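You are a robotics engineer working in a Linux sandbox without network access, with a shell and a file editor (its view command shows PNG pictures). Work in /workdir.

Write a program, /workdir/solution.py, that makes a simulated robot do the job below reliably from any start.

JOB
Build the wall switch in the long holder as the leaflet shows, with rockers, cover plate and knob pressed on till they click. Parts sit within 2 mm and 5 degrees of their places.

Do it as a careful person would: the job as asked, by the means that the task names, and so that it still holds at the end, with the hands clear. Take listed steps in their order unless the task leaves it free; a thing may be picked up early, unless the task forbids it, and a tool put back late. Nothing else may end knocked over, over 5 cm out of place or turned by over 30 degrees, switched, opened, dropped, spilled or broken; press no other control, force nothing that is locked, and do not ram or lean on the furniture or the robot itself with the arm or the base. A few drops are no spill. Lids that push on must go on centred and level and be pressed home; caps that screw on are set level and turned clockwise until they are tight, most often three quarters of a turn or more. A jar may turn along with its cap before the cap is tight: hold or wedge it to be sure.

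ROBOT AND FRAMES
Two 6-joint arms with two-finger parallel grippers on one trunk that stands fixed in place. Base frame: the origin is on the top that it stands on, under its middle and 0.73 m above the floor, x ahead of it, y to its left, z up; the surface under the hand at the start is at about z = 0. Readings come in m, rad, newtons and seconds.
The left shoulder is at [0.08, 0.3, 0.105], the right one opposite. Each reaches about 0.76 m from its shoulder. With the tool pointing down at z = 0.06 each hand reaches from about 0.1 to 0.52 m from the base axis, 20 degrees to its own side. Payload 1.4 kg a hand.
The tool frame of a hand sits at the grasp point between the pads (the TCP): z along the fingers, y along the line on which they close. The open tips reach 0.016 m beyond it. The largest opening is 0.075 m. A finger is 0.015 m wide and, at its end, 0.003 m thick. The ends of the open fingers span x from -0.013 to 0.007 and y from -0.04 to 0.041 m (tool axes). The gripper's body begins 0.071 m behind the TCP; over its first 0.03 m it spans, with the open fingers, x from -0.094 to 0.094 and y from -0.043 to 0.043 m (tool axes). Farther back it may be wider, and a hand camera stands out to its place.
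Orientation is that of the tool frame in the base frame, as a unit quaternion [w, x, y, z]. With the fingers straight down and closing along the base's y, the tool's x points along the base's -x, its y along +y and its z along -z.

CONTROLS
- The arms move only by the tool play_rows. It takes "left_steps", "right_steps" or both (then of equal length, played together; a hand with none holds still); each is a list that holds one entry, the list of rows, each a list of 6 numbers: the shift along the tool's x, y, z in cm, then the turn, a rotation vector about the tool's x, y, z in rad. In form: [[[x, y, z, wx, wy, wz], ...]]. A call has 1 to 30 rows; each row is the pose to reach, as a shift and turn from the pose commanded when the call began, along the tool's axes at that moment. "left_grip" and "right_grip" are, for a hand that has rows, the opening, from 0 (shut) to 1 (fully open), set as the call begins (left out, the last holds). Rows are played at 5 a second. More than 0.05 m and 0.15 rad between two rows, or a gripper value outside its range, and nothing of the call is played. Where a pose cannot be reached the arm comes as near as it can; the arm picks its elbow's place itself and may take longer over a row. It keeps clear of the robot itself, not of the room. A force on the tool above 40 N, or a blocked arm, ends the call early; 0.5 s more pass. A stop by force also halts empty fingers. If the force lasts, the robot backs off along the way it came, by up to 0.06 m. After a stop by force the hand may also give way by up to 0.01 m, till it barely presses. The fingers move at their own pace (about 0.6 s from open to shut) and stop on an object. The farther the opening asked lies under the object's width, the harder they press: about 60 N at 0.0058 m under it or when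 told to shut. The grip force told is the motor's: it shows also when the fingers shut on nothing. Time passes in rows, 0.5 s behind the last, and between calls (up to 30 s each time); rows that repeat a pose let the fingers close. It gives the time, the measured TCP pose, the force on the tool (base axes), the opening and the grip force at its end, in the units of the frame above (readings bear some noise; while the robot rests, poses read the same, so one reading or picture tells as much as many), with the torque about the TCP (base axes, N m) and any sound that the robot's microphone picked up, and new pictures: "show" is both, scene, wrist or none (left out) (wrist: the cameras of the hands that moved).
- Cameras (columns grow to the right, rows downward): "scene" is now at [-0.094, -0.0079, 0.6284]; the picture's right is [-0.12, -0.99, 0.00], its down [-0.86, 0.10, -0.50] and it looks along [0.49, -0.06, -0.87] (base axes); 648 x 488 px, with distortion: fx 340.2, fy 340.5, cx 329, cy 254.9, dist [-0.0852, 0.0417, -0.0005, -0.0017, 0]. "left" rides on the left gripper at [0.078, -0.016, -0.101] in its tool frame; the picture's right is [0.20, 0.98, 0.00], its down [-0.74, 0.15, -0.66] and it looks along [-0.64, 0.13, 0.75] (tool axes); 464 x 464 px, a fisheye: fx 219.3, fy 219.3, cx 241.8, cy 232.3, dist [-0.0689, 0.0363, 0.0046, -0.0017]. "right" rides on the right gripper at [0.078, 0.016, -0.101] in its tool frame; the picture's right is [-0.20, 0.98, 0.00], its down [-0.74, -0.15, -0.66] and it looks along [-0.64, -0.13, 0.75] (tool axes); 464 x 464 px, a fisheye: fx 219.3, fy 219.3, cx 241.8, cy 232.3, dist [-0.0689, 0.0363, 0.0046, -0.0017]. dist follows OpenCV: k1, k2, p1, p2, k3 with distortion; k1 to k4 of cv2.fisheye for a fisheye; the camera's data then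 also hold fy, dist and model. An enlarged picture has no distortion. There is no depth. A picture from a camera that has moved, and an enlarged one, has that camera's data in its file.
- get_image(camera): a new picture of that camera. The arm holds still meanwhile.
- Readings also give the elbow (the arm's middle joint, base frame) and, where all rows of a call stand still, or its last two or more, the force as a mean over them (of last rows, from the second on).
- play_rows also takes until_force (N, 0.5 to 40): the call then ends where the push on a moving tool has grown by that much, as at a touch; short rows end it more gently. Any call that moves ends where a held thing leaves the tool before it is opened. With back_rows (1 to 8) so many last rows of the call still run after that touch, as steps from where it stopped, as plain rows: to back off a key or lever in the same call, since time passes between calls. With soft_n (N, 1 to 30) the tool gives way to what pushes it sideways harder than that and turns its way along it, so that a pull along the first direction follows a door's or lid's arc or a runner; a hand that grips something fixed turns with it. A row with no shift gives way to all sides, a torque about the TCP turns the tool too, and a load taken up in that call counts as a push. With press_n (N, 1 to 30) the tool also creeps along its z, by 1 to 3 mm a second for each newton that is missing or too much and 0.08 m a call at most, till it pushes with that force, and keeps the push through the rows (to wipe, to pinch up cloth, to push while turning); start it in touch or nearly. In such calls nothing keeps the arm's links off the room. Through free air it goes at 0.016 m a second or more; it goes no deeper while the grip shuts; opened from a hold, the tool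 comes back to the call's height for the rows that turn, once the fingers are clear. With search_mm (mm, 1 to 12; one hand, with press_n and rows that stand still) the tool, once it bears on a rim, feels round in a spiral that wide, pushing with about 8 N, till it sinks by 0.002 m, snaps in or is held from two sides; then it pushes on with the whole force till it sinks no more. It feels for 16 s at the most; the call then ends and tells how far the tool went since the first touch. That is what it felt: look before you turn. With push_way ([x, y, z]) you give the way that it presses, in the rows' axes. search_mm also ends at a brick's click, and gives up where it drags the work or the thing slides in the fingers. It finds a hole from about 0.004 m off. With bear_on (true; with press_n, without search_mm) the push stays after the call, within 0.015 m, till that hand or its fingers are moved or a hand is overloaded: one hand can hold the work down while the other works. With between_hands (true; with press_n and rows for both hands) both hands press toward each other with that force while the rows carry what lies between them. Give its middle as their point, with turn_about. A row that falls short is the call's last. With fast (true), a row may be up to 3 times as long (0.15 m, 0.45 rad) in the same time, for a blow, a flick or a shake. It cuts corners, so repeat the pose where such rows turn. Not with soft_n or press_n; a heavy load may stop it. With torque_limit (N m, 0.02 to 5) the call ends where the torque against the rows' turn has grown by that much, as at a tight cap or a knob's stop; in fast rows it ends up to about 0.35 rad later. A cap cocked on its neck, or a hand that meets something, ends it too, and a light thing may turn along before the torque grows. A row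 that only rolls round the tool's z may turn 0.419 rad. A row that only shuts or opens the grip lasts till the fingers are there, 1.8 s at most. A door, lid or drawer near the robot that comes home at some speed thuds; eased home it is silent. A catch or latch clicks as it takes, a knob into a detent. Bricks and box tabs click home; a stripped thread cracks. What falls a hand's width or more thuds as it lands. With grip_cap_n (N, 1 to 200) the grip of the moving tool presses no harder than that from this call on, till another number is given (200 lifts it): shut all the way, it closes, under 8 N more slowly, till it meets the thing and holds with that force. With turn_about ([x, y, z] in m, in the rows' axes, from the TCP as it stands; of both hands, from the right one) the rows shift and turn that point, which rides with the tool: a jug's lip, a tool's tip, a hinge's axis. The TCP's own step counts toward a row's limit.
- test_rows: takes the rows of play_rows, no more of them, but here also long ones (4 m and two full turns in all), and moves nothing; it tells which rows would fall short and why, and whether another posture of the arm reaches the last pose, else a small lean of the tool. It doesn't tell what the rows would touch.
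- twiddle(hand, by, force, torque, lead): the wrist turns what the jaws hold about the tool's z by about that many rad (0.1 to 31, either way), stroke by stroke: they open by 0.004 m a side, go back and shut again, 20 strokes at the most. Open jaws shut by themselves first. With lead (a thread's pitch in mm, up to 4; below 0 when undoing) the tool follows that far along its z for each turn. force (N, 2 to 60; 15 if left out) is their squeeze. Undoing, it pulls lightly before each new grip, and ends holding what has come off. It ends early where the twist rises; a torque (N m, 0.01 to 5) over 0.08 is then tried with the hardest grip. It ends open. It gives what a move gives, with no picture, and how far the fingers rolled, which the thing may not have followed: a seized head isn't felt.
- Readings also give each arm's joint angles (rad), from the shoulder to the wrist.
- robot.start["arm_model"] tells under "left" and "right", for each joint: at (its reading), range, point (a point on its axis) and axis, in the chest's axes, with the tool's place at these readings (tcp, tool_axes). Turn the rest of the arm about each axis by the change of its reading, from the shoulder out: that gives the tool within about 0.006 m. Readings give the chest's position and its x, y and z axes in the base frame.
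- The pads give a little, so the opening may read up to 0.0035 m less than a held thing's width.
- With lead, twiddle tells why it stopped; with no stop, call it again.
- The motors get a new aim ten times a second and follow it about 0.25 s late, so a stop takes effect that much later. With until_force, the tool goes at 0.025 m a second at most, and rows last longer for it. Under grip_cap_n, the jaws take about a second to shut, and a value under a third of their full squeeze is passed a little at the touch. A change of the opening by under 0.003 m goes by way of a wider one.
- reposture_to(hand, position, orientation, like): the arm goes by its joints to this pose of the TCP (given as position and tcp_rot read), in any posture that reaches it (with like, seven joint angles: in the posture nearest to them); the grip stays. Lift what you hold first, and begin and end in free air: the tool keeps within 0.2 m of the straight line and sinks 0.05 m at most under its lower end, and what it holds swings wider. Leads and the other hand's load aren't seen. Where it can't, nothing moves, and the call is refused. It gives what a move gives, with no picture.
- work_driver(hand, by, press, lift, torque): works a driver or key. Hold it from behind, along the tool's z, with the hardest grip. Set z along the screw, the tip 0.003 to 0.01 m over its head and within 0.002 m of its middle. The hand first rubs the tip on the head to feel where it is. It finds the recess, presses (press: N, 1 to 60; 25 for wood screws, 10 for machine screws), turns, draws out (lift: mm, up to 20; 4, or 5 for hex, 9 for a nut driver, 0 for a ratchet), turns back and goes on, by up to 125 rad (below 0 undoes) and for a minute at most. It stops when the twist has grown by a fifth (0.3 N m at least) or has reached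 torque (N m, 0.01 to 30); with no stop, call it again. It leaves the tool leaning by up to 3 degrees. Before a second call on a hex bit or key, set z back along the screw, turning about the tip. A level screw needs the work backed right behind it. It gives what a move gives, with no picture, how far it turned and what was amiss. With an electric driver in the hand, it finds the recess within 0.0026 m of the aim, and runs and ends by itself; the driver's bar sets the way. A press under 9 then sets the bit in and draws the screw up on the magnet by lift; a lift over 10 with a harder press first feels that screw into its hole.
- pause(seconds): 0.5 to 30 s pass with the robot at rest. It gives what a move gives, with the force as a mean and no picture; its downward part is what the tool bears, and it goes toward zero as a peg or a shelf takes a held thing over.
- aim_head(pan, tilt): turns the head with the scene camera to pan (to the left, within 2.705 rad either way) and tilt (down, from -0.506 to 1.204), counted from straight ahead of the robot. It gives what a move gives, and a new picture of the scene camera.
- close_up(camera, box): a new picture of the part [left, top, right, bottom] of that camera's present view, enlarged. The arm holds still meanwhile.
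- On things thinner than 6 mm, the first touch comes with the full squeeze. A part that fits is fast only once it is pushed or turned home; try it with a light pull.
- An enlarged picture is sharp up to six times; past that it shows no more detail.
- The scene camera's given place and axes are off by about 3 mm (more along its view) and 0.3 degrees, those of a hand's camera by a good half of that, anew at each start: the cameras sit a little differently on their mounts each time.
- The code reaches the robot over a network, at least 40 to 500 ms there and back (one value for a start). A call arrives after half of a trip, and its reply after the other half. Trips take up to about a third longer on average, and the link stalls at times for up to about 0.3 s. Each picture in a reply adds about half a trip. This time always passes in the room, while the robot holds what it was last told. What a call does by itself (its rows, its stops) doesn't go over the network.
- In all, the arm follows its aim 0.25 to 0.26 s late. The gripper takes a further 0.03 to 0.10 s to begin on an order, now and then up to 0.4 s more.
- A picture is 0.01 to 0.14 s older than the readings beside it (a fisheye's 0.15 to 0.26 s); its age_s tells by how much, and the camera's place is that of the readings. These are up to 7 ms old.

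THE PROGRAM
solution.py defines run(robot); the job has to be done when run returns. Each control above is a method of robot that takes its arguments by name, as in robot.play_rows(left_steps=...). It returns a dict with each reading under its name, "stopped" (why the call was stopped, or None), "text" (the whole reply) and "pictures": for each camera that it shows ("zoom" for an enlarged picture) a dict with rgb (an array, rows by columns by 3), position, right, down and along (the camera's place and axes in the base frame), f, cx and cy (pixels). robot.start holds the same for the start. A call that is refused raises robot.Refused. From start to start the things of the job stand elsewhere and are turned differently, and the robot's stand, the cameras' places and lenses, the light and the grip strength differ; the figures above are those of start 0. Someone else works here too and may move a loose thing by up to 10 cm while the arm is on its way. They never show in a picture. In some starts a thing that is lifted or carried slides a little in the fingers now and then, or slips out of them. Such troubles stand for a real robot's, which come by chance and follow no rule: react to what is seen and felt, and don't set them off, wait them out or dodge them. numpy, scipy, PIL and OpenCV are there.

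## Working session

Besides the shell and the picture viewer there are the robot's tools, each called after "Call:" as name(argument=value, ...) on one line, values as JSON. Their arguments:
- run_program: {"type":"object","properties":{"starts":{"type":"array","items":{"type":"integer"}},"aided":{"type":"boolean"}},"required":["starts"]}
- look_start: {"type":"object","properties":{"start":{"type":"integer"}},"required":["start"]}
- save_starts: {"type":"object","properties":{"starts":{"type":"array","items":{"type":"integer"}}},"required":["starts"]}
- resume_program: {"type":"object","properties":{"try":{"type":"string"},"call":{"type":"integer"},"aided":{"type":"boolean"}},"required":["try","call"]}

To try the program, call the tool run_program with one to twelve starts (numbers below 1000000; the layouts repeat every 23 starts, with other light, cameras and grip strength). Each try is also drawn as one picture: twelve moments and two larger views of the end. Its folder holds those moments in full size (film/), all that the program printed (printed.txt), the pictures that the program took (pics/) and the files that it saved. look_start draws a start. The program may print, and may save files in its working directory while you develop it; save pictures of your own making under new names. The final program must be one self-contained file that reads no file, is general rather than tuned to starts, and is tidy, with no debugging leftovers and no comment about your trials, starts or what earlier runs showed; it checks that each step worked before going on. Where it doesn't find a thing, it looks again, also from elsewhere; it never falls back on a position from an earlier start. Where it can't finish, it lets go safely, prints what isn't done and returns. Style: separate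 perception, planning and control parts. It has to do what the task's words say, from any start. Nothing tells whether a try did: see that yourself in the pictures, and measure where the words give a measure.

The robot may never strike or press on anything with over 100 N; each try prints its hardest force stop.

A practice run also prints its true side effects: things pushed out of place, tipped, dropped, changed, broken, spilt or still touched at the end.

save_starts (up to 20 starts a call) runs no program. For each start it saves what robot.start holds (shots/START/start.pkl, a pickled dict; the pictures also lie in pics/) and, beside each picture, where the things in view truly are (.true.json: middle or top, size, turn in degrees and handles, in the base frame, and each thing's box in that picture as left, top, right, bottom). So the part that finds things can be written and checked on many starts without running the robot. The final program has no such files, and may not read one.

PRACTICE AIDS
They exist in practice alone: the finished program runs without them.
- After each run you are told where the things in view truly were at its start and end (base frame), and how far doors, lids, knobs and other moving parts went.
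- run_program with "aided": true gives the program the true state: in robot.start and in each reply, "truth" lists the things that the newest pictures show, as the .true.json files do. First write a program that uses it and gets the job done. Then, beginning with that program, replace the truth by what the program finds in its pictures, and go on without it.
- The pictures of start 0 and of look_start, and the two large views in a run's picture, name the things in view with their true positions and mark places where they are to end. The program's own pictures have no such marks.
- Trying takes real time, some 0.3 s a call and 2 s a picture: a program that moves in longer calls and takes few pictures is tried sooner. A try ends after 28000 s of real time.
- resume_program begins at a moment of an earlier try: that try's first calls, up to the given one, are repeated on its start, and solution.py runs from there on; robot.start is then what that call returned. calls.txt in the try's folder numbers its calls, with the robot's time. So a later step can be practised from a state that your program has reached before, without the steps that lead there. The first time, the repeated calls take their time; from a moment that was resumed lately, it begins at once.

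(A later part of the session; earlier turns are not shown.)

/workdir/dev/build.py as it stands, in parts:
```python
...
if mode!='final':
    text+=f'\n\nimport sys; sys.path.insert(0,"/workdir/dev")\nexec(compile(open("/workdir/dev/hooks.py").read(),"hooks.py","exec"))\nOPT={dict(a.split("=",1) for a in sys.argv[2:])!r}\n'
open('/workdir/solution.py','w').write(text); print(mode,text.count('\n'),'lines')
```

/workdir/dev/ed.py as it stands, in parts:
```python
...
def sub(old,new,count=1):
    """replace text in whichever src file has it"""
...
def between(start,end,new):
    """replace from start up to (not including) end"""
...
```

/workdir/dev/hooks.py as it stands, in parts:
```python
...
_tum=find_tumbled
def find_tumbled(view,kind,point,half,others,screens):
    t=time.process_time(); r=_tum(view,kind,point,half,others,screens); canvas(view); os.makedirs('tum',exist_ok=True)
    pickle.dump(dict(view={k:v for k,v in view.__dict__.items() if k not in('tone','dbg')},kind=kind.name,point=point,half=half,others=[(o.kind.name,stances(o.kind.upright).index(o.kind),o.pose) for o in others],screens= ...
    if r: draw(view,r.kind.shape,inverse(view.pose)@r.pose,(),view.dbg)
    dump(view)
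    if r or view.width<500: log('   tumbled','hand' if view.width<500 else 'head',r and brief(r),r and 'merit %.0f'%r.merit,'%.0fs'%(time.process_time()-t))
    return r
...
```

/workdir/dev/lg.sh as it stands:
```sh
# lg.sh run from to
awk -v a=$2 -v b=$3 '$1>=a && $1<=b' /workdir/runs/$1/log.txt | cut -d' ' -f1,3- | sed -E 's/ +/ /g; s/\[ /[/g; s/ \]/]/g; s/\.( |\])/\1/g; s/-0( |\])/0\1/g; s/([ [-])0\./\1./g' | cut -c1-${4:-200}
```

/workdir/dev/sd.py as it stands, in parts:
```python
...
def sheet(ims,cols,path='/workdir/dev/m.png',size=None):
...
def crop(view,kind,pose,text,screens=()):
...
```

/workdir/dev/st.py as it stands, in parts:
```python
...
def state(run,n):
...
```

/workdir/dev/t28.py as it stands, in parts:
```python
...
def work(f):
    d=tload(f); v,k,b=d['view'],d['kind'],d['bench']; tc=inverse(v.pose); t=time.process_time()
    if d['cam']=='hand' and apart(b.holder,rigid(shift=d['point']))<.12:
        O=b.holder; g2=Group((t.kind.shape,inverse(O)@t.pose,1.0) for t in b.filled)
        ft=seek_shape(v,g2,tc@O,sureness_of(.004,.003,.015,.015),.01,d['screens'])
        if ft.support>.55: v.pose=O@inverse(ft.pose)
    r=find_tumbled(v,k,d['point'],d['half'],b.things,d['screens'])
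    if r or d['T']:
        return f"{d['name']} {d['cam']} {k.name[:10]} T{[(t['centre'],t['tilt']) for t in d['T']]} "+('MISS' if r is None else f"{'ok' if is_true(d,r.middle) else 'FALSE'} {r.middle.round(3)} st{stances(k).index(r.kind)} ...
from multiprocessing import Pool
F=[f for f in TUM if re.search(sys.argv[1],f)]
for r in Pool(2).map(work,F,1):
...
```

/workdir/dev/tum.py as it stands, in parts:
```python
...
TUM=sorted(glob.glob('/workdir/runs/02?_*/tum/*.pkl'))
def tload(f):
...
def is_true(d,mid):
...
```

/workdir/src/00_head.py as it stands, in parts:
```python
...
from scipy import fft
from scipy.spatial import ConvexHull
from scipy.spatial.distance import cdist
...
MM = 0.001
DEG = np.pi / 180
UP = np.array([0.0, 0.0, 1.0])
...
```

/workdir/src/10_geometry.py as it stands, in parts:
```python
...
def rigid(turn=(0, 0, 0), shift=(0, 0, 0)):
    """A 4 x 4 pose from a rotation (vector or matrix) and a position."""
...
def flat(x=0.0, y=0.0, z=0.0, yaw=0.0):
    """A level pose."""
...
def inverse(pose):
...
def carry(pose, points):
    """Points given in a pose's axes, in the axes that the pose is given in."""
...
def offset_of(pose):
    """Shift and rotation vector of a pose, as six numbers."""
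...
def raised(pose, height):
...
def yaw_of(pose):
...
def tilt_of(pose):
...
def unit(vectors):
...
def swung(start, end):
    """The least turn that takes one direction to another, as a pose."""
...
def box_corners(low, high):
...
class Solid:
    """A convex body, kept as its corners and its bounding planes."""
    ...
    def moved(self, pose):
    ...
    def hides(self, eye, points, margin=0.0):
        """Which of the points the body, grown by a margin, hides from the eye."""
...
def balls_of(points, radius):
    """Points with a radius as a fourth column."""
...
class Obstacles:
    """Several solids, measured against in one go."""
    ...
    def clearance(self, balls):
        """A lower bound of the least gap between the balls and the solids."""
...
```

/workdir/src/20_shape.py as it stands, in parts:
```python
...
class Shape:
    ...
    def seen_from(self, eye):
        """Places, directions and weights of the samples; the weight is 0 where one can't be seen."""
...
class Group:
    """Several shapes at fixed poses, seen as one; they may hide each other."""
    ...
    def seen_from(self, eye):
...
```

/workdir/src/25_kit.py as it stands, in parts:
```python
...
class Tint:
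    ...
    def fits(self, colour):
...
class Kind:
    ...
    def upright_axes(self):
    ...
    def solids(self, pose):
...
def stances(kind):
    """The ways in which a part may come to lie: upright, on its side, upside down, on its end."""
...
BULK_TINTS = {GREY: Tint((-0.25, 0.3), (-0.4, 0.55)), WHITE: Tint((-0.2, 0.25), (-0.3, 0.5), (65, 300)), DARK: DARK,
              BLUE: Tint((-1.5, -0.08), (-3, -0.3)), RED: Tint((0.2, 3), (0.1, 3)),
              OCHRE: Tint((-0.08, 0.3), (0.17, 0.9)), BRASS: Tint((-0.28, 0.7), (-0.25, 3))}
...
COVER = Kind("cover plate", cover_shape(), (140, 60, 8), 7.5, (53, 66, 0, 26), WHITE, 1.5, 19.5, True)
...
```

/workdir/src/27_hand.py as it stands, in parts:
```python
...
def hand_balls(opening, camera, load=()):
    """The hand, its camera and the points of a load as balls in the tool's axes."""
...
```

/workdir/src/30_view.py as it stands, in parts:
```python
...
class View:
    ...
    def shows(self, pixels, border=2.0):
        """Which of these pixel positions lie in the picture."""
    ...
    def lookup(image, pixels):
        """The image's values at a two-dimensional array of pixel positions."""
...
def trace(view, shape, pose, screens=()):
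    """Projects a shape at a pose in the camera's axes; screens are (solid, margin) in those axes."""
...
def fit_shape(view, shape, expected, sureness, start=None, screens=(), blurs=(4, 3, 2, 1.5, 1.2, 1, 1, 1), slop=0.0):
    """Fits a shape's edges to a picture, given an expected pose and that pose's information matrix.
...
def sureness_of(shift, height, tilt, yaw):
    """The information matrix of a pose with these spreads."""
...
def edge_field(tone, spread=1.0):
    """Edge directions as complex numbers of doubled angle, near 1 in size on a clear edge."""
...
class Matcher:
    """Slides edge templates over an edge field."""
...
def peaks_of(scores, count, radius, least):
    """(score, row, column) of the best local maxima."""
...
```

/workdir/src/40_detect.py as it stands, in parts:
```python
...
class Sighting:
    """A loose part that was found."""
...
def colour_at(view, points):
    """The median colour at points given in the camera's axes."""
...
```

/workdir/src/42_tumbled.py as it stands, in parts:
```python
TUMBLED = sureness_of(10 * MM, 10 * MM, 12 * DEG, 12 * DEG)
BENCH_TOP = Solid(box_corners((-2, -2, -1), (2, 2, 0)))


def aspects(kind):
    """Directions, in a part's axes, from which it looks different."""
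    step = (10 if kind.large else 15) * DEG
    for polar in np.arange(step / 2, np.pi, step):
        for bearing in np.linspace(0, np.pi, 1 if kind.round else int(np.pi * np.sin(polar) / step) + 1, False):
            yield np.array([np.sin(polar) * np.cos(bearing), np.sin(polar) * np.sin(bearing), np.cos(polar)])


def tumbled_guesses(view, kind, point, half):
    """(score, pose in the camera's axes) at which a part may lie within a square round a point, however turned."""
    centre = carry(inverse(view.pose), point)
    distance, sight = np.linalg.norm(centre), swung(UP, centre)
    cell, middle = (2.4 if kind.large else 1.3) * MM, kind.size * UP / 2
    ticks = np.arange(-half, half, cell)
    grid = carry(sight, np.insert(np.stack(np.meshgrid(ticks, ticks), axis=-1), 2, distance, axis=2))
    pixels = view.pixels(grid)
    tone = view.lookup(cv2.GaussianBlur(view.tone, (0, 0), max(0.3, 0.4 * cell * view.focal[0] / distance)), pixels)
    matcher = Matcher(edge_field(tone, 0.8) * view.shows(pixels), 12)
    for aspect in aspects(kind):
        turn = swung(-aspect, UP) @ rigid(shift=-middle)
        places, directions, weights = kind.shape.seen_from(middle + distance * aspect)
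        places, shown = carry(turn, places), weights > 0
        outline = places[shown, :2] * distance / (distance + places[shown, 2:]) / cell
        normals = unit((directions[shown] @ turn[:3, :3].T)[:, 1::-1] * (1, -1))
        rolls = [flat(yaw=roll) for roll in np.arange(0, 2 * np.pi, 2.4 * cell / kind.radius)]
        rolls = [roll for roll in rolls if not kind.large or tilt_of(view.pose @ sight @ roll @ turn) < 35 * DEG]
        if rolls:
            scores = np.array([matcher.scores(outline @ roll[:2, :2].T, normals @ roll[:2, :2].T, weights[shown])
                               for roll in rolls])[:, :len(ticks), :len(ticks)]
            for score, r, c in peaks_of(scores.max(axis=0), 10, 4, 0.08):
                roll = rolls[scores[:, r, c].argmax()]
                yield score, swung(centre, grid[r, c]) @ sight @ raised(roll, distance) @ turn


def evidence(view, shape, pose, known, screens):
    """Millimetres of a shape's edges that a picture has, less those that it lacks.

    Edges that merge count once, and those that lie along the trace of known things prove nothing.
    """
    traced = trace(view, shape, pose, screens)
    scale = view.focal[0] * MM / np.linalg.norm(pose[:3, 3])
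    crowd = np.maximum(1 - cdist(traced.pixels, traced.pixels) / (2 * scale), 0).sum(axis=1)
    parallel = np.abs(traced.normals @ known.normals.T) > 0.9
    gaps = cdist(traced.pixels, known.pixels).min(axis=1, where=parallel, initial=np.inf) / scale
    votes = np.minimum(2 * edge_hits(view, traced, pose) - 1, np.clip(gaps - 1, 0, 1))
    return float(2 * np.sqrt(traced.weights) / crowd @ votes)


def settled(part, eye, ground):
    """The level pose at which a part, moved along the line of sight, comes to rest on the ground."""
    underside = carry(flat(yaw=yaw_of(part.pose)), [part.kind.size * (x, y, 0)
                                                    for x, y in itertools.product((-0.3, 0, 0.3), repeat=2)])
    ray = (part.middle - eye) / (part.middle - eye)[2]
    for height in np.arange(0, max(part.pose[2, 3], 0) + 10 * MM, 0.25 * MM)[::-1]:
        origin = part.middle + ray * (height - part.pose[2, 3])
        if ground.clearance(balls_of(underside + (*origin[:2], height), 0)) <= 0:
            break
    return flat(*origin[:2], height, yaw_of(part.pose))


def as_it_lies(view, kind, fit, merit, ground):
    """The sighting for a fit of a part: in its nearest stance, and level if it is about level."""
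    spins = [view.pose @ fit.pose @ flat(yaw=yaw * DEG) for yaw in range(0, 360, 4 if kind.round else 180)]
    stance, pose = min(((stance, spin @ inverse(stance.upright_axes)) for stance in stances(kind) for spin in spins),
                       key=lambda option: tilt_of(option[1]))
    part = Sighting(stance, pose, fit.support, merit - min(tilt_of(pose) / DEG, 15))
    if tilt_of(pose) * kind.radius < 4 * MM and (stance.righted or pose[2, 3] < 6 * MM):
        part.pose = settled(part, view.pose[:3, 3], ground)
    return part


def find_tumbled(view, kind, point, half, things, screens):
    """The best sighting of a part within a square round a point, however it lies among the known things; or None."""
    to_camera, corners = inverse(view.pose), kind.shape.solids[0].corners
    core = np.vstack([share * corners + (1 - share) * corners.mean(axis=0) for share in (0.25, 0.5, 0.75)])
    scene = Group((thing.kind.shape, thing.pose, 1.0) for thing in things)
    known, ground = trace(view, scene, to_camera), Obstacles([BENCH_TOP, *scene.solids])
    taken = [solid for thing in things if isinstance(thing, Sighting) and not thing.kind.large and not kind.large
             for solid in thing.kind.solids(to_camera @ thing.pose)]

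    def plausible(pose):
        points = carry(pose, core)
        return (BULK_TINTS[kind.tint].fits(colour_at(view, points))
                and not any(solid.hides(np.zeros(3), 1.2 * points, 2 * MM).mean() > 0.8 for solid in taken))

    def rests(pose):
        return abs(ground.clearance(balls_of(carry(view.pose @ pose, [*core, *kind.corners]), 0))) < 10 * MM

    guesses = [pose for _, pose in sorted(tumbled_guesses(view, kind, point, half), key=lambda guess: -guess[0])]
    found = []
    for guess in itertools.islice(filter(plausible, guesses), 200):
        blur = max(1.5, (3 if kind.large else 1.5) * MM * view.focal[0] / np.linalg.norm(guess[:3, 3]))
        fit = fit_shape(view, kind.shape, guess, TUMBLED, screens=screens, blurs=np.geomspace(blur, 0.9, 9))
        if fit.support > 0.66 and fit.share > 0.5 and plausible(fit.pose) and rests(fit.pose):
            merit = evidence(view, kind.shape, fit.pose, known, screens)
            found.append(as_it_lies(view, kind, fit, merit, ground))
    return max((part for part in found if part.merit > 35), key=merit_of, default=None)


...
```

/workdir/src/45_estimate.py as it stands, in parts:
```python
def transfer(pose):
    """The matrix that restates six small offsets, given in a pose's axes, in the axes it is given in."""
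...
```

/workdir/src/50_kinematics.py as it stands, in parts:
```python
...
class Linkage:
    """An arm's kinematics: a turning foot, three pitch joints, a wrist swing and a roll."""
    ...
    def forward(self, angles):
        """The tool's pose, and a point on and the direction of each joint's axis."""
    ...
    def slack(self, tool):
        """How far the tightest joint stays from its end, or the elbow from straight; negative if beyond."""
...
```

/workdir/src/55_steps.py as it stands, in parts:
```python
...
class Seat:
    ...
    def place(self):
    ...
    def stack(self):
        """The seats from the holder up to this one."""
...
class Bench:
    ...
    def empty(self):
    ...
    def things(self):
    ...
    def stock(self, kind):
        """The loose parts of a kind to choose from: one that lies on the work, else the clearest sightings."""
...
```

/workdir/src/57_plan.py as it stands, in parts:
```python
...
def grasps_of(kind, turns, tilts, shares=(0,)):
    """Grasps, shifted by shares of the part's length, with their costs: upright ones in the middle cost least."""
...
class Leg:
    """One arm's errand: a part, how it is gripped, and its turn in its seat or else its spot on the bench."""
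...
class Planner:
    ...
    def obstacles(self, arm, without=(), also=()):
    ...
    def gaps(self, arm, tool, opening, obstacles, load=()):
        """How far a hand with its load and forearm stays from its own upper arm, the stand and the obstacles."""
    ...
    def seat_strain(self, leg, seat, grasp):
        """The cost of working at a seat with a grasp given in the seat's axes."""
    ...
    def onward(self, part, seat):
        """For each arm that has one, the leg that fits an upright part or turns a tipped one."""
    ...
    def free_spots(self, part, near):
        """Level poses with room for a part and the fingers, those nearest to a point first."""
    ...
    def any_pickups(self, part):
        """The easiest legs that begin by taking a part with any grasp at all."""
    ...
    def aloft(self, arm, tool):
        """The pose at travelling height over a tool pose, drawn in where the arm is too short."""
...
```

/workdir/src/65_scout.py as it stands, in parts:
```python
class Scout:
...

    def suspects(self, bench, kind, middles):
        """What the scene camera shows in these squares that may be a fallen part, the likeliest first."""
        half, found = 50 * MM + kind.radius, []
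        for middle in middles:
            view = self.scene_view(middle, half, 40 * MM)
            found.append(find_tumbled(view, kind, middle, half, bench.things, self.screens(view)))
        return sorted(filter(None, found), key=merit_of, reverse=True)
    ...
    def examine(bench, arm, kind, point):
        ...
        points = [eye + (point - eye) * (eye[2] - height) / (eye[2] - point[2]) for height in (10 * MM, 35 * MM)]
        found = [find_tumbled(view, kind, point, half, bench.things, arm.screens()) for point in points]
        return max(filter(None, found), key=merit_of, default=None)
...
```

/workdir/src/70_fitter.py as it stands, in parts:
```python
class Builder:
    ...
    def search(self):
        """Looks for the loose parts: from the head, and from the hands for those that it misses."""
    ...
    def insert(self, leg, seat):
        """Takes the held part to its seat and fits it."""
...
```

```bash
cd /workdir; export OMP_NUM_THREADS=1 OPENBLAS_NUM_THREADS=1; python - <<'E'
exec(open('dev/ed.py').read())
s=open('src/42_tumbled.py').read()
rest=s[s.index('def evidence('):s.index('def find_tumbled(')]
open('src/42_tumbled.py','w').write('''BENCH_TOP = Solid(box_corners((-2, -2, -1), (2, 2, 0)))


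class Window:
    """The edges that a picture has in a square round a point, but for those of known things."""

    def __init__(self, view, point, half, cell, known, screens):
        self.view, self.cell = view, cell
        self.centre = carry(inverse(view.pose), point)
        self.distance, self.sight = np.linalg.norm(self.centre), swung(UP, self.centre)
        ticks = np.arange(-half, half, cell)
        self.grid = carry(self.sight, np.insert(np.stack(np.meshgrid(ticks, ticks), axis=-1), 2, self.distance, axis=2))
        pixels, per_cell = view.pixels(self.grid), cell * view.focal[0] / self.distance
        free = view.shows(pixels) & (KDTree(known.pixels).query(pixels)[0] > 1.2 * per_cell)
        for solid, margin in screens:
            free &= ~solid.hides(np.zeros(3), self.grid.reshape(-1, 3), margin).reshape(free.shape)
        tone = view.lookup(cv2.GaussianBlur(view.tone, (0, 0), max(0.3, 0.4 * per_cell)), pixels)
        self.matcher = Matcher(edge_field(tone, 0.8) * free, 12)

    def level_turns(self, kind):
        """For each of a part's stances, its turns in the window's axes when it lies level."""
        to_window = rigid((self.view.pose @ self.sight)[:3, :3].T)
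        for stance in stances(kind):
            yaws = [0.0] if stance.round else np.arange(0, 2 * np.pi, 1.6 * self.cell / kind.radius)
            yield [to_window @ flat(yaw=yaw) @ rigid(stance.upright_axes[:3, :3]) for yaw in yaws]

    def leaning_turns(self, kind):
        """For each side from which a part looks different, its turns in the window's axes."""
        step, rolls = (10 if kind.large else 15) * DEG, np.arange(0, 2 * np.pi, 2.4 * self.cell / kind.radius)
        for polar in np.arange(step / 2, np.pi, step):
            for bearing in np.linspace(0, np.pi, 1 if kind.round else int(np.pi * np.sin(polar) / step) + 1, False):
                turns = [flat(yaw=roll) @ rigid((0, polar, 0)) @ flat(yaw=bearing) for roll in rolls]
                yield [turn for turn in turns
                       if not kind.large or tilt_of(self.view.pose @ self.sight @ turn) < 45 * DEG]

    def scores(self, kind, turn):
        """How well a part with this turn matches, for each cell that its middle may lie in."""
        pose = raised(turn, self.distance) @ rigid(shift=-kind.size * UP / 2)
        places, directions, weights = kind.shape.seen_from(inverse(pose)[:3, 3])
        places, normals = carry(pose, places), unit((directions @ pose[:3, :3].T)[:, 1::-1] * (1, -1))
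        outline = places[:, :2] * self.distance / places[:, 2:] / self.cell
        return self.matcher.scores(outline, normals, weights)[:len(self.grid), :len(self.grid)]

    def guesses(self, kind, groups):
        """Poses in the camera's axes at which a part may lie with one of these turns, the likeliest first."""
        found = []
        for turns in filter(None, groups):
            scores = np.array([self.scores(kind, turn) for turn in turns])
            for score, r, c in peaks_of(scores.max(axis=0), 16, 3, 0.08):
                pose = raised(turns[scores[:, r, c].argmax()], self.distance) @ rigid(shift=-kind.size * UP / 2)
                found.append((score, swung(self.centre, self.grid[r, c]) @ self.sight @ pose))
        return [pose for _, pose in sorted(found, key=lambda guess: -guess[0])]


'''+rest+'''def find_tumbled(view, kind, point, half, bench, screens):
    """The best sighting of a part within a square round a point, however it lies on the bench; or None."""
    to_camera, corners = inverse(view.pose), kind.shape.solids[0].corners
    core = np.vstack([share * corners + (1 - share) * corners.mean(axis=0) for share in (0.25, 0.5, 0.75)])
    scene = Group((thing.kind.shape, thing.pose, 1.0) for thing in bench.things)
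    known, ground = trace(view, scene, to_camera), Obstacles([BENCH_TOP, *scene.solids])
    taken = [solid for part in bench.loose if not part.kind.large and not kind.large
             for solid in part.kind.solids(to_camera @ part.pose)]
    screens = [*screens, (bench.board.moved(to_camera), 0.0)]

    def plausible(pose):
        points = carry(pose, core)
        return (BULK_TINTS[kind.tint].fits(colour_at(view, points))
                and not any(solid.hides(np.zeros(3), 1.2 * points, 2 * MM).mean() > 0.8 for solid in taken))

    def rests(pose):
        return abs(ground.clearance(balls_of(carry(view.pose @ pose, [*core, *kind.corners]), 0))) < 10 * MM

    window, found = Window(view, point, half, (2.4 if kind.large else 1.3) * MM, known, screens), []
    blurs = np.geomspace(max(1.5, 1.2 * window.cell * view.focal[0] / window.distance), 0.9, 9)
    for turns, tilt, count in ((window.level_turns(kind), 1 * DEG, 50), (window.leaning_turns(kind), 12 * DEG, 120)):
        for guess in itertools.islice(filter(plausible, window.guesses(kind, turns)), count):
            to_bench = transfer(rigid((view.pose @ guess)[:3, :3]))
            sureness = to_bench.T @ sureness_of(10 * MM, 10 * MM, tilt, 12 * DEG) @ to_bench
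            fit = fit_shape(view, kind.shape, guess, sureness, screens=screens, blurs=blurs)
            if fit.support > 0.66 and fit.share > 0.5 and plausible(fit.pose) and rests(fit.pose):
                merit = evidence(view, kind.shape, fit.pose, known, screens)
                found.append(as_it_lies(view, kind, fit, merit, ground))
    return max((part for part in found if part.merit > 35), key=merit_of, default=None)


def merit_of(sighting):
    return sighting.merit
''')
sub("from scipy.spatial import ConvexHull","from scipy.spatial import ConvexHull, KDTree")
sub("half, bench.things, self.screens(view))","half, bench, self.screens(view))")
sub("half, bench.things, arm.screens())","half, bench, arm.screens())")
s=open('dev/hooks.py').read()
s=s.replace("o.pose) for o in others]","o.pose) for o in others.things]"); open('dev/hooks.py','w').write(s)
s=open('dev/t28.py').read()
s=s.replace("d['half'],b.things,","d['half'],b,").replace("    r=find_tumbled(v,k,d['point'],d['half'],b,d['screens'])","    e=v.pose[:3,3]; P=[d['point']]+([e+(d['point']-e)*(e[2]-.01)/(e[2]-d['point'][2])] if d['cam']=='hand' else [])\n    r=max(filter(None,[find_tumbled(v,k,p,d['half'],b,d['screens']) for p in P]),key=merit_of,default=None)").replace("F=[f for f in TUM if re.search(sys.argv[1],f)]","F=[f for f in TUM if re.search(sys.argv[1],f) and (len(sys.argv)<3 or tload(f)['T'])]; print(len(F))")
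open('dev/t28.py','w').write(s)
E
ls runs/022_*/tum | wc -l; python dev/t28.py '022_start(2/tum/34[457]|48/tum/(207|215|240)|39/tum/308|52/tum/(19|20)|0/tum/54[45]|6/tum/33[69])'
```

```text
1015
22
022_0/544 head cover plat T[([0.342, 0.038, 0.037], 35)] MISS 7s
022_0/545 head cover plat T[([0.342, 0.038, 0.037], 35)] MISS 7s
022_2/344 head contact sl T[([0.338, -0.084, 0.014], 90)] ok [ 0.344 -0.085  0.014] st3 t0 s0.74 m36 5s
022_2/345 head contact sl T[([0.338, -0.084, 0.014], 90)] MISS 5s
022_2/347 head contact sl T[([0.338, -0.084, 0.014], 90)] MISS 5s
022_39/308 head contact sl T[([0.322, 0.251, 0.029], 0)] ok [0.329 0.254 0.022] st0 t2 s0.70 m54 5s
022_48/215 head contact sl T[([0.449, -0.041, 0.006], 180)] MISS 5s
022_48/240 head contact sl T[([0.449, -0.041, 0.006], 180)] MISS 5s
022_52/203 head contact sl T[([0.315, 0.108, 0.036], 31)] MISS 5s
022_6/336 head cover plat T[([0.358, 0.126, 0.033], 40)] MISS 6s
022_6/339 head cover plat T[([0.358, 0.126, 0.033], 40)] MISS 7s
```

```bash
cd /workdir; export OMP_NUM_THREADS=1 OPENBLAS_NUM_THREADS=1; cat > dev/t30.py <<'E'
exec(open('/workdir/dev/tum.py').read())
np.set_printoptions(precision=2,suppress=True,linewidth=200); ims=[]
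for n in sys.argv[1:]:
    d=tload(f'/workdir/runs/{n}.pkl'); v,k,b=d['view'],d['kind'],d['bench']; tc=inverse(v.pose); print(n,[(t['centre'],t['tilt']) for t in d['T']])
    c=k.shape.solids[0].corners; core=np.vstack([s*c+(1-s)*c.mean(0) for s in (.25,.5,.75)]); scr=d['screens']+[(b.board.moved(tc),0)]
    scene=Group((t.kind.shape,t.pose,1.0) for t in b.things); known,ground=trace(v,scene,tc),Obstacles([BENCH_TOP,*scene.solids])
    w=Window(v,d['point'],d['half'],(2.4 if k.large else 1.3)*MM,known,scr); blurs=np.geomspace(max(1.5,1.2*w.cell*v.focal[0]/w.distance),.9,9)
    for turns,tilt in ((w.level_turns(k),DEG),(w.leaning_turns(k),12*DEG)):
        G=[p for p in w.guesses(k,turns) if BULK_TINTS[k.tint].fits(colour_at(v,carry(p,core)))]; out=[]
        for i,p in enumerate(G):
            if not is_true(d,carry(v.pose@p,k.size*UP/2)): continue
            T=transfer(rigid((v.pose@p)[:3,:3])); fit=fit_shape(v,k.shape,p,T.T@sureness_of(.01,.01,tilt,12*DEG)@T,screens=scr,blurs=blurs)
            if fit.support>.3: out.append((round(evidence(v,k.shape,fit.pose,known,scr)),i,round(fit.support,2),round(float(fit.share),2),colour_at(v,carry(fit.pose,core)).round().tolist(),round(1000*ground.clearance(balls_of(carry(v.pose@fit.pose,[*core,*k.corners]),0))),fit.pose))
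        out.sort(key=lambda o:-o[0]); print('  ',len(G),[o[:-1] for o in out[:2]])
        ims.append(crop(v,k,out[0][-1],n[9:],scr) if out else np.zeros((190,190,3),np.uint8))
sheet(ims,4,size=(280,280))
E
python dev/t30.py 022_start2/tum/345 022_start48/tum/215 022_start52/tum/203 022_start39/tum/308 022_start0/tum/544 022_start6/tum/339
```

```text
022_start2/tum/345 [([0.338, -0.084, 0.014], 90)]
   61 [(30, 34, 0.66, 1.0, [61.0, 65.0, 58.0], 9), (-15, 12, 0.4, 1.0, [41.0, 46.0, 40.0], 4)]
   1497 [(22, 176, 0.67, 1.0, [52.0, 56.0, 49.0], 5), (17, 365, 0.63, 1.0, [72.0, 75.0, 66.0], 13)]
022_start48/tum/215 [([0.449, -0.041, 0.006], 180)]
   62 [(12, 3, 0.59, 1.0, [149.0, 151.0, 142.0], 31), (-12, 4, 0.41, 1.0, [149.0, 151.0, 142.0], 12)]
   1568 [(31, 146, 0.65, 1.0, [149.0, 151.0, 142.0], 28), (31, 482, 0.65, 1.0, [149.0, 150.0, 142.0], 28)]
022_start52/tum/203 [([0.315, 0.108, 0.036], 31)]
   46 [(-4, 28, 0.58, 1.0, [96.0, 84.0, 75.0], -9), (-20, 26, 0.42, 1.0, [95.0, 78.0, 75.0], -6)]
   1310 [(67, 1131, 0.9, 1.0, [116.0, 119.0, 110.0], -8), (67, 1201, 0.89, 1.0, [116.0, 119.0, 110.0], -8)]
022_start39/tum/308 [([0.322, 0.251, 0.029], 0)]
   50 [(55, 8, 0.7, 1.0, [158.0, 158.0, 117.0], -6), (0, 18, 0.53, 1.0, [157.0, 154.0, 135.0], 4)]
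   1421 [(72, 363, 0.76, 1.0, [156.0, 148.0, 109.0], -4), (53, 625, 0.7, 1.0, [155.0, 148.0, 113.0], -3)]
022_start0/tum/544 [([0.342, 0.038, 0.037], 35)]
   15 []
   1389 [(462, 521, 0.9, 1.0, [227.0, 213.0, 193.0], 6), (450, 354, 0.89, 1.0, [227.0, 212.0, 193.0], 6)]
022_start6/tum/339 [([0.358, 0.126, 0.033], 40)]
   12 []
   752 [(382, 0, 0.84, 1.0, [207.0, 206.0, 198.0], -14), (382, 1, 0.84, 1.0, [207.0, 206.0, 198.0], -14)]
```

View /workdir/dev/m.png

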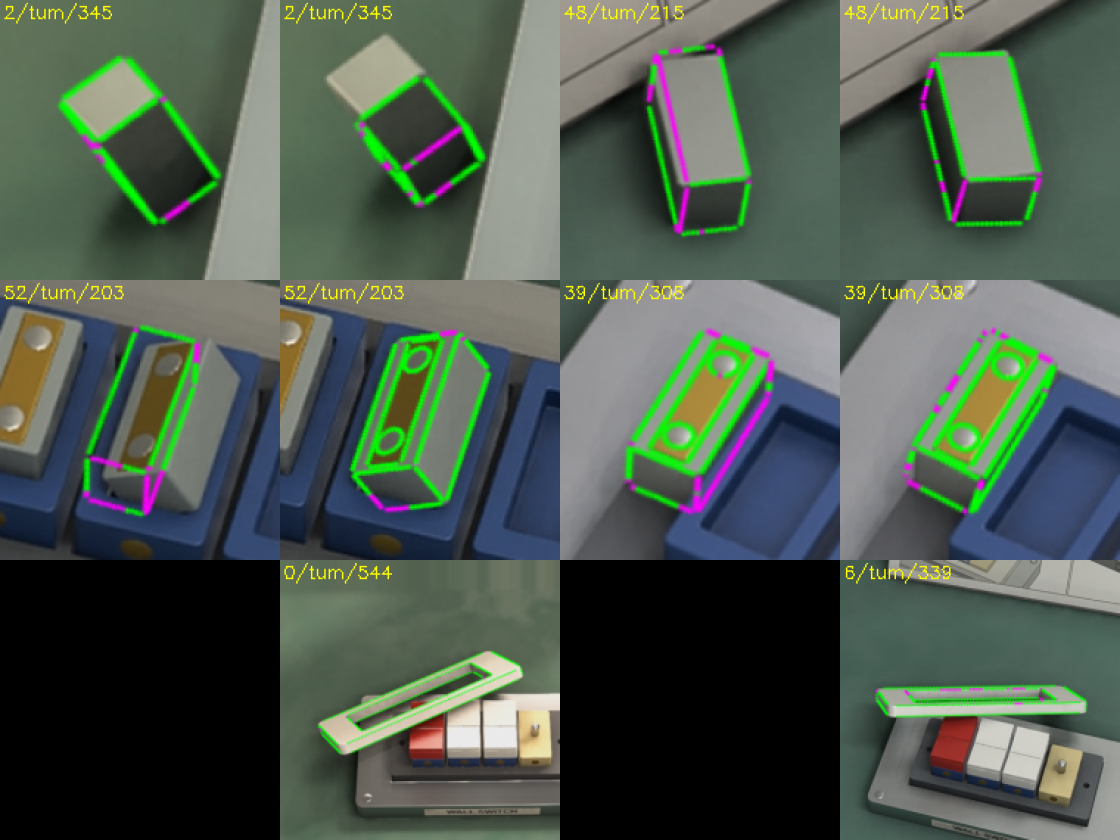

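```bash
cd /workdir; export OMP_NUM_THREADS=1 OPENBLAS_NUM_THREADS=1; python - <<'E'
exec(open('dev/ed.py').read())
sub('''        return self.matcher.scores(outline, normals, weights)[:len(self.grid), :len(self.grid)]
''','''        cells = np.unique(np.rint(outline / 2) @ (1, 1000), return_inverse=True)[1]
        weights = weights / (np.bincount(cells, weights)[cells] + 1)
        scores = self.matcher.scores(outline, normals, weights) * np.sqrt(weights.sum())
        return scores[:len(self.grid), :len(self.grid)]
''')
E
python dev/t30.py 022_start2/tum/345 022_start48/tum/215 022_start52/tum/203 022_start39/tum/308 022_start0/tum/544 022_start6/tum/339
```

```text
022_start2/tum/345 [([0.338, -0.084, 0.014], 90)]
   60 [(30, 44, 0.66, 1.0, [61.0, 65.0, 58.0], 9), (-16, 43, 0.4, 1.0, [41.0, 46.0, 40.0], 4)]
   1493 [(22, 440, 0.67, 1.0, [52.0, 56.0, 49.0], 5), (17, 858, 0.63, 1.0, [72.0, 75.0, 66.0], 13)]
022_start48/tum/215 [([0.449, -0.041, 0.006], 180)]
   64 [(-12, 1, 0.41, 1.0, [149.0, 151.0, 142.0], 12), (-13, 0, 0.47, 1.0, [149.0, 150.0, 142.0], 31)]
   1568 [(31, 35, 0.65, 1.0, [149.0, 151.0, 142.0], 28), (31, 825, 0.65, 1.0, [149.0, 150.0, 142.0], 28)]
022_start52/tum/203 [([0.315, 0.108, 0.036], 31)]
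   43 [(-48, 37, 0.33, 1.0, [96.0, 77.0, 69.0], -7), (-65, 27, 0.41, 1.0, [102.0, 90.0, 88.0], -9)]
   1323 [(67, 674, 0.9, 1.0, [116.0, 119.0, 110.0], -8), (67, 962, 0.89, 1.0, [116.0, 119.0, 110.0], -8)]
022_start39/tum/308 [([0.322, 0.251, 0.029], 0)]
   53 [(55, 3, 0.7, 1.0, [158.0, 158.0, 117.0], -6), (-11, 6, 0.39, 1.0, [160.0, 148.0, 96.0], -3)]
   1460 [(72, 45, 0.76, 1.0, [156.0, 148.0, 109.0], -4), (53, 123, 0.7, 1.0, [155.0, 148.0, 113.0], -3)]
022_start0/tum/544 [([0.342, 0.038, 0.037], 35)]
   14 []
   1384 [(458, 299, 0.9, 1.0, [227.0, 212.0, 193.0], 6), (450, 222, 0.89, 1.0, [227.0, 212.0, 193.0], 6)]
022_start6/tum/339 [([0.358, 0.126, 0.033], 40)]
   11 []
   797 [(387, 123, 0.85, 1.0, [207.0, 206.0, 198.0], -14), (382, 2, 0.84, 1.0, [207.0, 206.0, 198.0], -14)]
```

```bash
cd /workdir; export OMP_NUM_THREADS=1 OPENBLAS_NUM_THREADS=1; python - <<'E'
exec(open('dev/ed.py').read())
between('def settled(','def as_it_lies(','''def settled(pose, points, eye, ground, rise):
    """A pose drawn back along the line of sight by a rise, and then moved on till these points meet the ground."""
    points = carry(pose, points)
    ray = unit(points.mean(axis=0) - eye)
    travel = rise / ray[2]
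    for _ in range(40):
        gap = ground.clearance(balls_of(points + travel * ray, 0))
        if gap < 0.05 * MM:
            break
        travel += gap
    return rigid(shift=travel * ray) @ pose


''')
sub('''        part.pose = settled(part, view.pose[:3, 3], ground)
''','''        underside = [stance.size * (x, y, 0) for x, y in itertools.product((-0.3, 0, 0.3), repeat=2)]
        level = flat(*part.middle - stance.size * UP / 2, yaw_of(pose))
        part.pose = settled(level, underside, view.pose[:3, 3], ground, 10 * MM)
''')
sub('''            to_bench = transfer(rigid((view.pose @ guess)[:3, :3]))
            sureness = to_bench.T @ sureness_of(10 * MM, 10 * MM, tilt, 12 * DEG) @ to_bench
            fit = fit_shape(view, kind.shape, guess, sureness, screens=screens, blurs=blurs)
            if fit.support > 0.66 and''','''            pose = settled(view.pose @ guess, core, view.pose[:3, 3], ground, 70 * MM)
            to_bench = transfer(rigid(pose[:3, :3]))
            sureness = to_bench.T @ sureness_of(5 * MM, 5 * MM, tilt, 12 * DEG) @ to_bench
            fit = fit_shape(view, kind.shape, to_camera @ pose, sureness, screens=screens, blurs=blurs)
            if fit.support > 0.6 and''')
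sub("def find_tumbled(view, kind, point, half, bench, screens):","def find_tumbled(view, kind, point, half, bench, screens, tries, least):")
sub("(window.level_turns(kind), 1 * DEG, 50), (window.leaning_turns(kind), 12 * DEG, 120)):","(window.level_turns(kind), 1 * DEG), (window.leaning_turns(kind), 12 * DEG)):")
sub("for turns, tilt, count in","for turns, tilt in")
sub("window.guesses(kind, turns)), count):","window.guesses(kind, turns)), tries):")
sub("part.merit > 35)","part.merit > least)")
sub("def suspects(self, bench, kind, middles):","def suspects(self, bench, kind, middles, tries):")
sub("half, bench, self.screens(view))","half, bench, self.screens(view), tries, least=22)")
sub("found = [find_tumbled(view, kind, point, half, bench, arm.screens()) for point in points]","found = [find_tumbled(view, kind, point, half, bench, arm.screens(), 300, least=35) for point in points]")
s=open('dev/hooks.py').read()
s=s.replace("def find_tumbled(view,kind,point,half,others,screens):","def find_tumbled(view,kind,point,half,others,screens,*a,**k):").replace("_tum(view,kind,point,half,others,screens)","_tum(view,kind,point,half,others,screens,*a,**k)"); open('dev/hooks.py','w').write(s)
s=open('dev/t28.py').read()
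s=s.replace("b,d['screens'])","b,d['screens'],*((300,35) if d['cam']=='hand' else (int(os.environ.get('TR',150)),22)))"); open('dev/t28.py','w').write(s)
E
TR=1000 python dev/t28.py '022_start(2/tum/34[457]|48/tum/(207|215|240)|39/tum/308|52/tum/(203)|0/tum/54[45]|6/tum/33[69])'; cat dev/st.py; ls runs/022_start50/state
```

```text
12
022_0/544 head cover plat T[([0.342, 0.038, 0.037], 35)] ok [0.346 0.04  0.038] st0 t35 s0.92 m475 36s
022_0/545 head cover plat T[([0.342, 0.038, 0.037], 35)] ok [0.346 0.04  0.037] st0 t35 s0.90 m445 37s
022_2/344 head contact sl T[([0.338, -0.084, 0.014], 90)] ok [ 0.344 -0.085  0.014] st3 t0 s0.75 m39 22s
022_2/345 head contact sl T[([0.338, -0.084, 0.014], 90)] ok [ 0.345 -0.085  0.014] st3 t0 s0.75 m37 22s
022_2/347 head contact sl T[([0.338, -0.084, 0.014], 90)] ok [ 0.345 -0.085  0.014] st3 t0 s0.83 m44 21s
022_39/308 head contact sl T[([0.322, 0.251, 0.029], 0)] ok [0.327 0.254 0.024] st0 t11 s0.75 m57 22s
022_48/215 head contact sl T[([0.449, -0.041, 0.006], 180)] ok [ 0.452 -0.037  0.006] st2 t0 s0.74 m43 11s
022_48/240 head contact sl T[([0.449, -0.041, 0.006], 180)] ok [ 0.452 -0.037  0.006] st2 t0 s0.73 m44 14s
022_52/203 head contact sl T[([0.315, 0.108, 0.036], 31)] ok [0.315 0.11  0.037] st0 t33 s0.90 m57 22s
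022_6/336 head cover plat T[([0.358, 0.126, 0.033], 40)] MISS 15s
022_6/339 head cover plat T[([0.358, 0.126, 0.033], 40)] ok [0.354 0.127 0.026] st0 t41 s0.84 m357 18s
"""load a saved state: b=state(run,n)"""
__name__='x'
exec(open('/workdir/dev/plan_all.py').read())
class Up(pickle.Unpickler):
    def persistent_load(s,i): return None if i=='spy' else eval(i[1:])
def state(run,n):
    b=Up(open(f'/workdir/runs/{run}/state/{n}.pkl','rb')).load()
    f=open(f'/workdir/runs/{run}/rec.pkl','rb')
    try:
        while True:
            r=pickle.load(f)
            if r['n']>n: break
            b.rig.readings=r['read']
    except EOFError: pass
    b.planner=Planner(b.bench,b.arms)
    return b
107.pkl
112.pkl
119.pkl
139.pkl
161.pkl
184.pkl
210.pkl
236.pkl
24.pkl
261.pkl
283.pkl
307.pkl
321.pkl
36.pkl
361.pkl
372.pkl
406.pkl
423.pkl
440.pkl
457.pkl
474.pkl
491.pkl
508.pkl
525.pkl
542.pkl
559.pkl
576.pkl
63.pkl
69.pkl
88.pkl
```

```bash
cd /workdir; export OMP_NUM_THREADS=1 OPENBLAS_NUM_THREADS=1; python - <<'E'
exec(open('/workdir/dev/st.py').read())
import time
b=state('022_start50',406); P=b.planner; seat=b.bench.empty[0]; part=b.bench.stock(COVER)[0]
print([(p.kind.name,p.pose[:3,3].round(3)) for p in b.bench.loose])
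for l in P.any_pickups(part): print(l.arm.side,offset_of(l.grasp).round(3),round(l.cost,1))
between=np.array([.23,0,0]); n=0
for spot in itertools.islice(P.free_spots(part,between),0,1200,7):
    c=min(map(cost_of,P.onward(Sighting(part.kind,spot,1.0),seat)),default=np.inf); n+=c<3.5
print(n)
E
```

```text
[('dimmer knob', array([ 0.46, -0.27,  0.  ])), ('cover plate', array([0.36, 0.06, 0.03]))]
left [ 0.01  0.    0.02  3.02 -0.   -0.87] 4.8
left [ 0.05  0.    0.02  3.02 -0.   -0.87] 6.9
left [ 0.01  0.    0.02  2.93 -0.   -1.13] 7.5
left [ 0.05  0.    0.02  2.93 -0.   -1.13] 9.6
left [-0.03  0.    0.02  2.93 -0.   -1.13] 11.0
0
```

```bash
cd /workdir; export OMP_NUM_THREADS=1 OPENBLAS_NUM_THREADS=1; grep LEG runs/022_start50/log.txt | head -22 | cut -c1-140; python - <<'E'
exec(open('/workdir/dev/st.py').read())
import time
b=state('022_start50',406); P=b.planner; seat=b.bench.empty[0]; part=b.bench.stock(COVER)[0]
between=np.array([.23,0,0]); C=[]
for spot in itertools.islice(P.free_spots(part,between),0,1200,7):
    C.append(min(map(cost_of,P.onward(Sighting(part.kind,spot,1.0),seat)),default=np.inf))
print(np.sort(C)[::10])
for a in b.arms:
  for g,c in grasps_of(COVER,(0,np.pi),P.FITTING_TILTS):
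    t=seat.place@g; print(a.side,round(c,1),round(a.slack(t),2),(1000*P.gaps(a,t,.075,P.obstacles(a,[part,*b.bench.filled]))).round(),(1000*P.gaps(a,P.aloft(a,t),.075,P.obstacles(a,[part,*b.bench.filled]))).round(),P.seat_strain(Leg(a,part,g,.075,0),seat,g))
E
```

```text
24 16.1 LEG left frame 139,176 0.98 turn 0 lean -0 cant 0 open 70 cost 0.0 0.1s
44 68.0 LEG left frame 180,183 1.00 turn 0 lean -0 cant 0 open 70 cost 0.0 0.1s
63 94.7 LEG left body 261,167 0.97 turn 0 lean -0 cant 0 open 56 cost 0.0 0.3s
69 108.2 LEG left body 167,182 0.84 turn 180 lean -0 cant 0 open 56 cost 0.0 0.2s
88 138.8 LEG left body 265,-107 0.98 turn -0 lean 8 cant 0 open 56 cost 0.6 0.1s
107 166.5 LEG left body 35,-172 0.99 turn 90 lean -0 cant -20 open 31 cost 12.4 RELAY [220.   0.  30.] 6.3s
112 183.4 LEG left body 32,-170 0.99 turn -94 lean 11 cant 20 open 31 cost 11.8 RELAY [220.   0. 120.] 6.2s
119 208.3 LEG right body 34,-172 0.99 turn 86 lean -11 cant -20 open 31 cost 12.8 RELAY [ 220.    0. -150.] 6.3s
139 259.2 LEG left body 221,-1 1.00 turn 0 lean -0 cant 0 open 56 cost 0.0 0.1s
161 303.0 LEG left module 144,-20 0.85 turn 0 lean -0 cant 0 open 56 cost 0.0 0.1s
184 337.2 LEG right slider 408,-244 0.90 turn 180 lean 8 cant 0 open 44 cost 0.6 0.2s
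210 385.3 LEG right slider 348,-106 0.83 turn -0 lean 8 cant 0 open 44 cost 0.6 0.2s
236 428.4 LEG right slider 410,-44 0.82 turn 180 lean -0 cant 0 open 44 cost 0.5 0.1s
261 463.6 LEG left red 197,52 0.92 turn 0 lean -0 cant 0 open 56 cost 0.0 0.1s
283 507.6 LEG right whi 472,-325 0.96 turn -0 lean 8 cant 0 open 56 cost 0.6 0.1s
307 554.3 LEG left whi 449,52 0.86 turn -0 lean 8 cant 0 open 56 cost 0.6 0.1s
337 654.7 LEG left whi 429,48 0.99 turn -0 lean 8 cant 0 open 56 cost 0.6 0.1s
361 705.5 LEG left plate 381,267 1.00 turn 0 lean -0 cant 0 open 75 cost 0.0 0.0s
388 819.0 LEG None 92.5s
406 857.2 LEG None 95.0s
406 857.2 LEG None 113.8s
423 894.9 LEG None 110.4s
[inf inf inf inf inf inf inf inf inf inf inf inf inf inf inf inf inf inf]
left 0.0 -0.21 [175. 150. 130.] [165. 150. 155.] inf
left 0.6 -0.27 [172. 150. 130.] [157. 150. 155.] inf
left 1.6 -0.34 [164. 150. 130.] [144. 150. 154.] inf
left 2.6 -0.39 [156. 150. 129.] [130. 150. 151.] inf
left 0.0 0.43 [150. 148. 130.] [127. 149. 155.] 0.0
left 0.6 0.56 [161. 150. 130.] [145. 150. 154.] 0.0
left 1.6 0.68 [169. 150. 129.] [157. 150. 154.] 0.0
left 2.6 0.73 [172. 150. 129.] [163. 150. 153.] 0.0
right 0.0 0.3 [126. 124. 130.] [ 85. 119. 149.] 1.509846271529571
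right 0.6 0.43 [159. 142. 130.] [123. 149. 155.] 0.0
right 1.6 0.53 [181. 144. 130.] [155. 150. 154.] 0.0
right 2.6 0.59 [193. 147. 129.] [173. 150. 148.] 0.0
right 0.0 -0.42 [188. 148. 130.] [175. 149. 155.] inf
right 0.6 -0.47 [177. 147. 130.] [149. 150. 154.] inf
right 1.6 -0.52 [154. 131. 129.] [117. 130. 154.] inf
right 2.6 -0.56 [129. 111. 129.] [ 81. 106. 153.] inf
```

```bash
cd /workdir; bash dev/lg.sh 022_start50 107 139 260; grep -E "^(10[89]|11[0-9]) " runs/022_start50/calls.log | grep play_rows | cut -c1-420
```

```text
107 CONFIRM switch body [.89, .89] [0 .2 0 -.1 .6 -.2] ([.316, .058, .024], -90.0, 0)
107 == 4 switch body
107 LEG left body 35,-172 .99 turn 90 lean 0 cant -20 open 31 cost 12.4 RELAY [220 0 30] 6.3s
109 locate [.95] miss [1.6 -3.8 76.1 -.3 -.6 -.1] moved [1.9 .6 .5] jump [-2.4 2.4 1.2 -.8 -.4 -.1]
110 # left hand out of reach, approached as far as the arm can: row 8 (row 8: the arm would meet the robot's body; short by .004 m and .017 rad)
111 locate [.96] miss [.7 -2.9 35.9 -.3 -.6 .3] moved [1 1.6 -.1] jump [-1.5 1.3 .3 -.5 0 -.3]
112 # left hand out of reach, approached as far as the arm can: row 1 (row 1: the arm would meet the robot's body; short by .028 m and .035 rad)
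112 !! SETBACK in grab : the left arm was stopped: it has no room there []
112 LEG left body 32,-170 .99 turn -94 lean 11 cant 20 open 31 cost 11.8 RELAY [220 0 120] 6.2s
116 locate [.94] miss [3.9 2 74.3 -.5 0 .4] moved [-2 -1.8 -.5] jump [-1 -1.4 1 .1 .4 .6]
117 # left hand out of reach, approached as far as the arm can: row 6 (row 6: the arm would meet the robot's body; short by .005 m and .017 rad)
118 locate [.95] miss [1.2 -.2 39.9 -.6 .1 .5] moved [-.5 .1 0] jump [.3 .3 -.1 -.1 .2 .1]
119 # left hand out of reach, approached as far as the arm can: row 1 (row 1: the arm would meet the robot's body; short by .031 m and .017 rad)
119 !! SETBACK in grab : the left arm was stopped: it has no room there []
119 LEG right body 34,-172 .99 turn 86 lean -11 cant -20 open 31 cost 12.8 RELAY [220 0 -150] 6.3s
123 fingers right None [81 16.19 -102.82] [.93]
124 wake right err [7.3 -9.5 3.3 -1.5 3 -.2] [.94]
126 locate [.93] miss [-8.4 -3.2 73.3 -.4 1.2 -.4] moved [.6 1.3 .5] jump [-1.6 -3.6 2.1 .9 -.2 .2]
128 locate [.97] miss [-1.6 -1.1 27.2 .1 .4 .3] moved [.3 .9 -.1] jump [-.1 -.6 .3 .1 .1 -.1]
130 locate [.98] miss [1.1 -.2 1 0 -.8 0] moved [1.4 .4 .3] jump [-.1 .8 -.1 -.5 .1 -.3]
132 got 22.0 hold [-4.2 -.3 .4 -.4 19.6 .1] err [-1.2 -11.7 .8 2.2 2.6 -.3]
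134 bring [.52, .52, .52] hold [-4.2 -.3 .4 -.4 19.6 .1]
139 set down []
139 LEG left body 221,-1 1.00 turn 0 lean 0 cant 0 open 56 cost .0 .1s
108 179.9 play_rows {'left_steps': '30x[-23.15, -27.87, -0.44, 0.12, -0.23, -1.8]', 'left_grip': 0.41} ([0.0384, -0.1641, 0.1035], [-0.3, -1.5, 0.5], 0.0313, [1.559, 0.398, 0.0, 1.485, 0.92, 1.665, 1.787]) []
110 182.3 play_rows {'left_steps': '12x[0.41, 1.57, 4.58, 0.01, 0.0, -0.0]'} ([0.035, -0.1657, 0.0637], [-0.4, -2.1, 0.1], 0.0313, [1.567, 0.422, 0.0, 1.611, 0.766, 1.669, 1.796]) ["left hand out of reach, approached as far as the arm can: row 8 (row 8: the arm would meet the robot's body; short by 0.004 m and 0.017 rad)"]
112 183.4 play_rows {'left_steps': '8x[0.3, 1.27, 3.39, 0.01, 0.01, 0.0]'} ([0.035, -0.1656, 0.0636], [-0.3, -1.8, 0.7], 0.0313, [1.567, 0.422, 0.0, 1.611, 0.766, 1.669, 1.796]) ["left hand out of reach, approached as far as the arm can: row 1 (row 1: the arm would meet the robot's body; short by 0.028 m and 0.035 rad)"]
113 196.4 play_rows {'left_steps': '30x[-13.84, 1.46, -4.22, -0.01, -0.03, 0.93]', 'left_grip': 0.41} ([0.1631, -0.1054, 0.1006], [-1.2, 2.3, -0.8], 0.0313, [1.274, 0.361, 0.0, 1.503, 0.911, 1.604, 0.602]) []
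114 203.0 play_rows {'left_steps': '30x[5.67, -12.21, -0.66, 0.25, -0.12, 2.18]', 'left_grip': 0.41} ([0.0393, -0.1621, 0.1092], [0.5, 1.0, -1.7], 0.0313, [1.688, 0.421, 0.0, 1.422, 0.894, 1.525, -1.215]) []
115 205.0 play_rows {'left_steps': '7x[0.16, -0.21, 0.9, 0.01, -0.02, 0.02]', 'left_grip': 0.41} ([0.0407, -0.1611, 0.1026], [-0.9, -0.6, 0.9], 0.0313, [1.679, 0.422, 0.0, 1.443, 0.878, 1.506, -1.236]) []
117 207.1 play_rows {'left_steps': '11x[1.08, -1.23, 4.38, 0.0, -0.01, 0.0]'} ([0.0429, -0.1635, 0.0679], [-0.9, 0.0, 0.9], 0.0313, [1.674, 0.447, 0.0, 1.546, 0.75, 1.504, -1.241]) ["left hand out of reach, approached as far as the arm can: row 6 (row 6: the arm would meet the robot's body; short by 0.005 m and 0.017 rad)"]
119 208.3 play_rows {'left_steps': '8x[0.75, -1.24, 3.73, 0.0, -0.01, 0.01]'} ([0.043, -0.1634, 0.0678], [-0.2, -0.3, 1.5], 0.0313, [1.674, 0.447, 0.0, 1.548, 0.75, 1.504, -1.241]) ["left hand out of reach, approached as far as the arm can: row 1 (row 1: the arm would meet the robot's body; short by 0.031 m and 0.017 rad)"]
```

```bash
cd /workdir; export OMP_NUM_THREADS=1 OPENBLAS_NUM_THREADS=1; grep -ho "row [0-9]*: [^;)]*" runs/0{16,18,2?}_*/calls.log | sed -E 's/row [0-9]+: //' | sort | uniq -c; python - <<'E'
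exec(open('/workdir/dev/st.py').read())
import ast
b=state('022_start50',107); P=b.planner
seen=[]
for f in sorted(glob.glob('/workdir/runs/0*/calls.log')):
    for l in open(f):
        if "meet the robot's body" in l:
            m=re.search(r"\} (\(\[.*?\]\)) ",l); pos,_,op,q=ast.literal_eval(m.group(1)); a=b.arms['right_steps' in l]; q=np.array(q)[Linkage.JOINTS]
            if any(np.abs(q-s).max()<.05 for s in seen): continue
            seen.append(q); tool,pts,_=a.linkage.forward(q); hand=hand_balls(op,a.mount[:3,3]); hand[:,:3]=carry(tool,hand[:,:3])
            links=dict(hand=hand,motor=balls_of(pts[4],.045),fore=balls_of(np.linspace(pts[2],pts[3],9),.05))
            n=re.search(r"'(\d+)x",l).group(1)
            print(f[14:-10],l.split()[0],a.side,pos,n,re.search(r"can: (rows? [^(]*)",l).group(1)[:22],{k:[round(1000*Obstacles([s]).clearance(v)) for s in P.stand] for k,v in links.items()})
E
```

```text
      1 joint 4 at its end (1 is at the shoulder
     47 the arm would meet the other arm
     28 the arm would meet the robot's body
012_start0 93 right [0.1409, -0.2618, 0.0631] 22 row 21  {'hand': [181, 175, 165, 397, 29], 'motor': [305, 255, 150, 382, 124], 'fore': [267, 195, 174, 406, 186]}
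012_start0 105 right [0.1386, -0.2609, 0.0804] 12 row 5  {'hand': [191, 174, 165, 397, 30], 'motor': [315, 259, 151, 383, 141], 'fore': [270, 196, 174, 406, 188]}Traceback (most recent call last):
  File "<stdin>", line 8, in <module>
AttributeError: 'NoneType' object has no attribute 'group'
```

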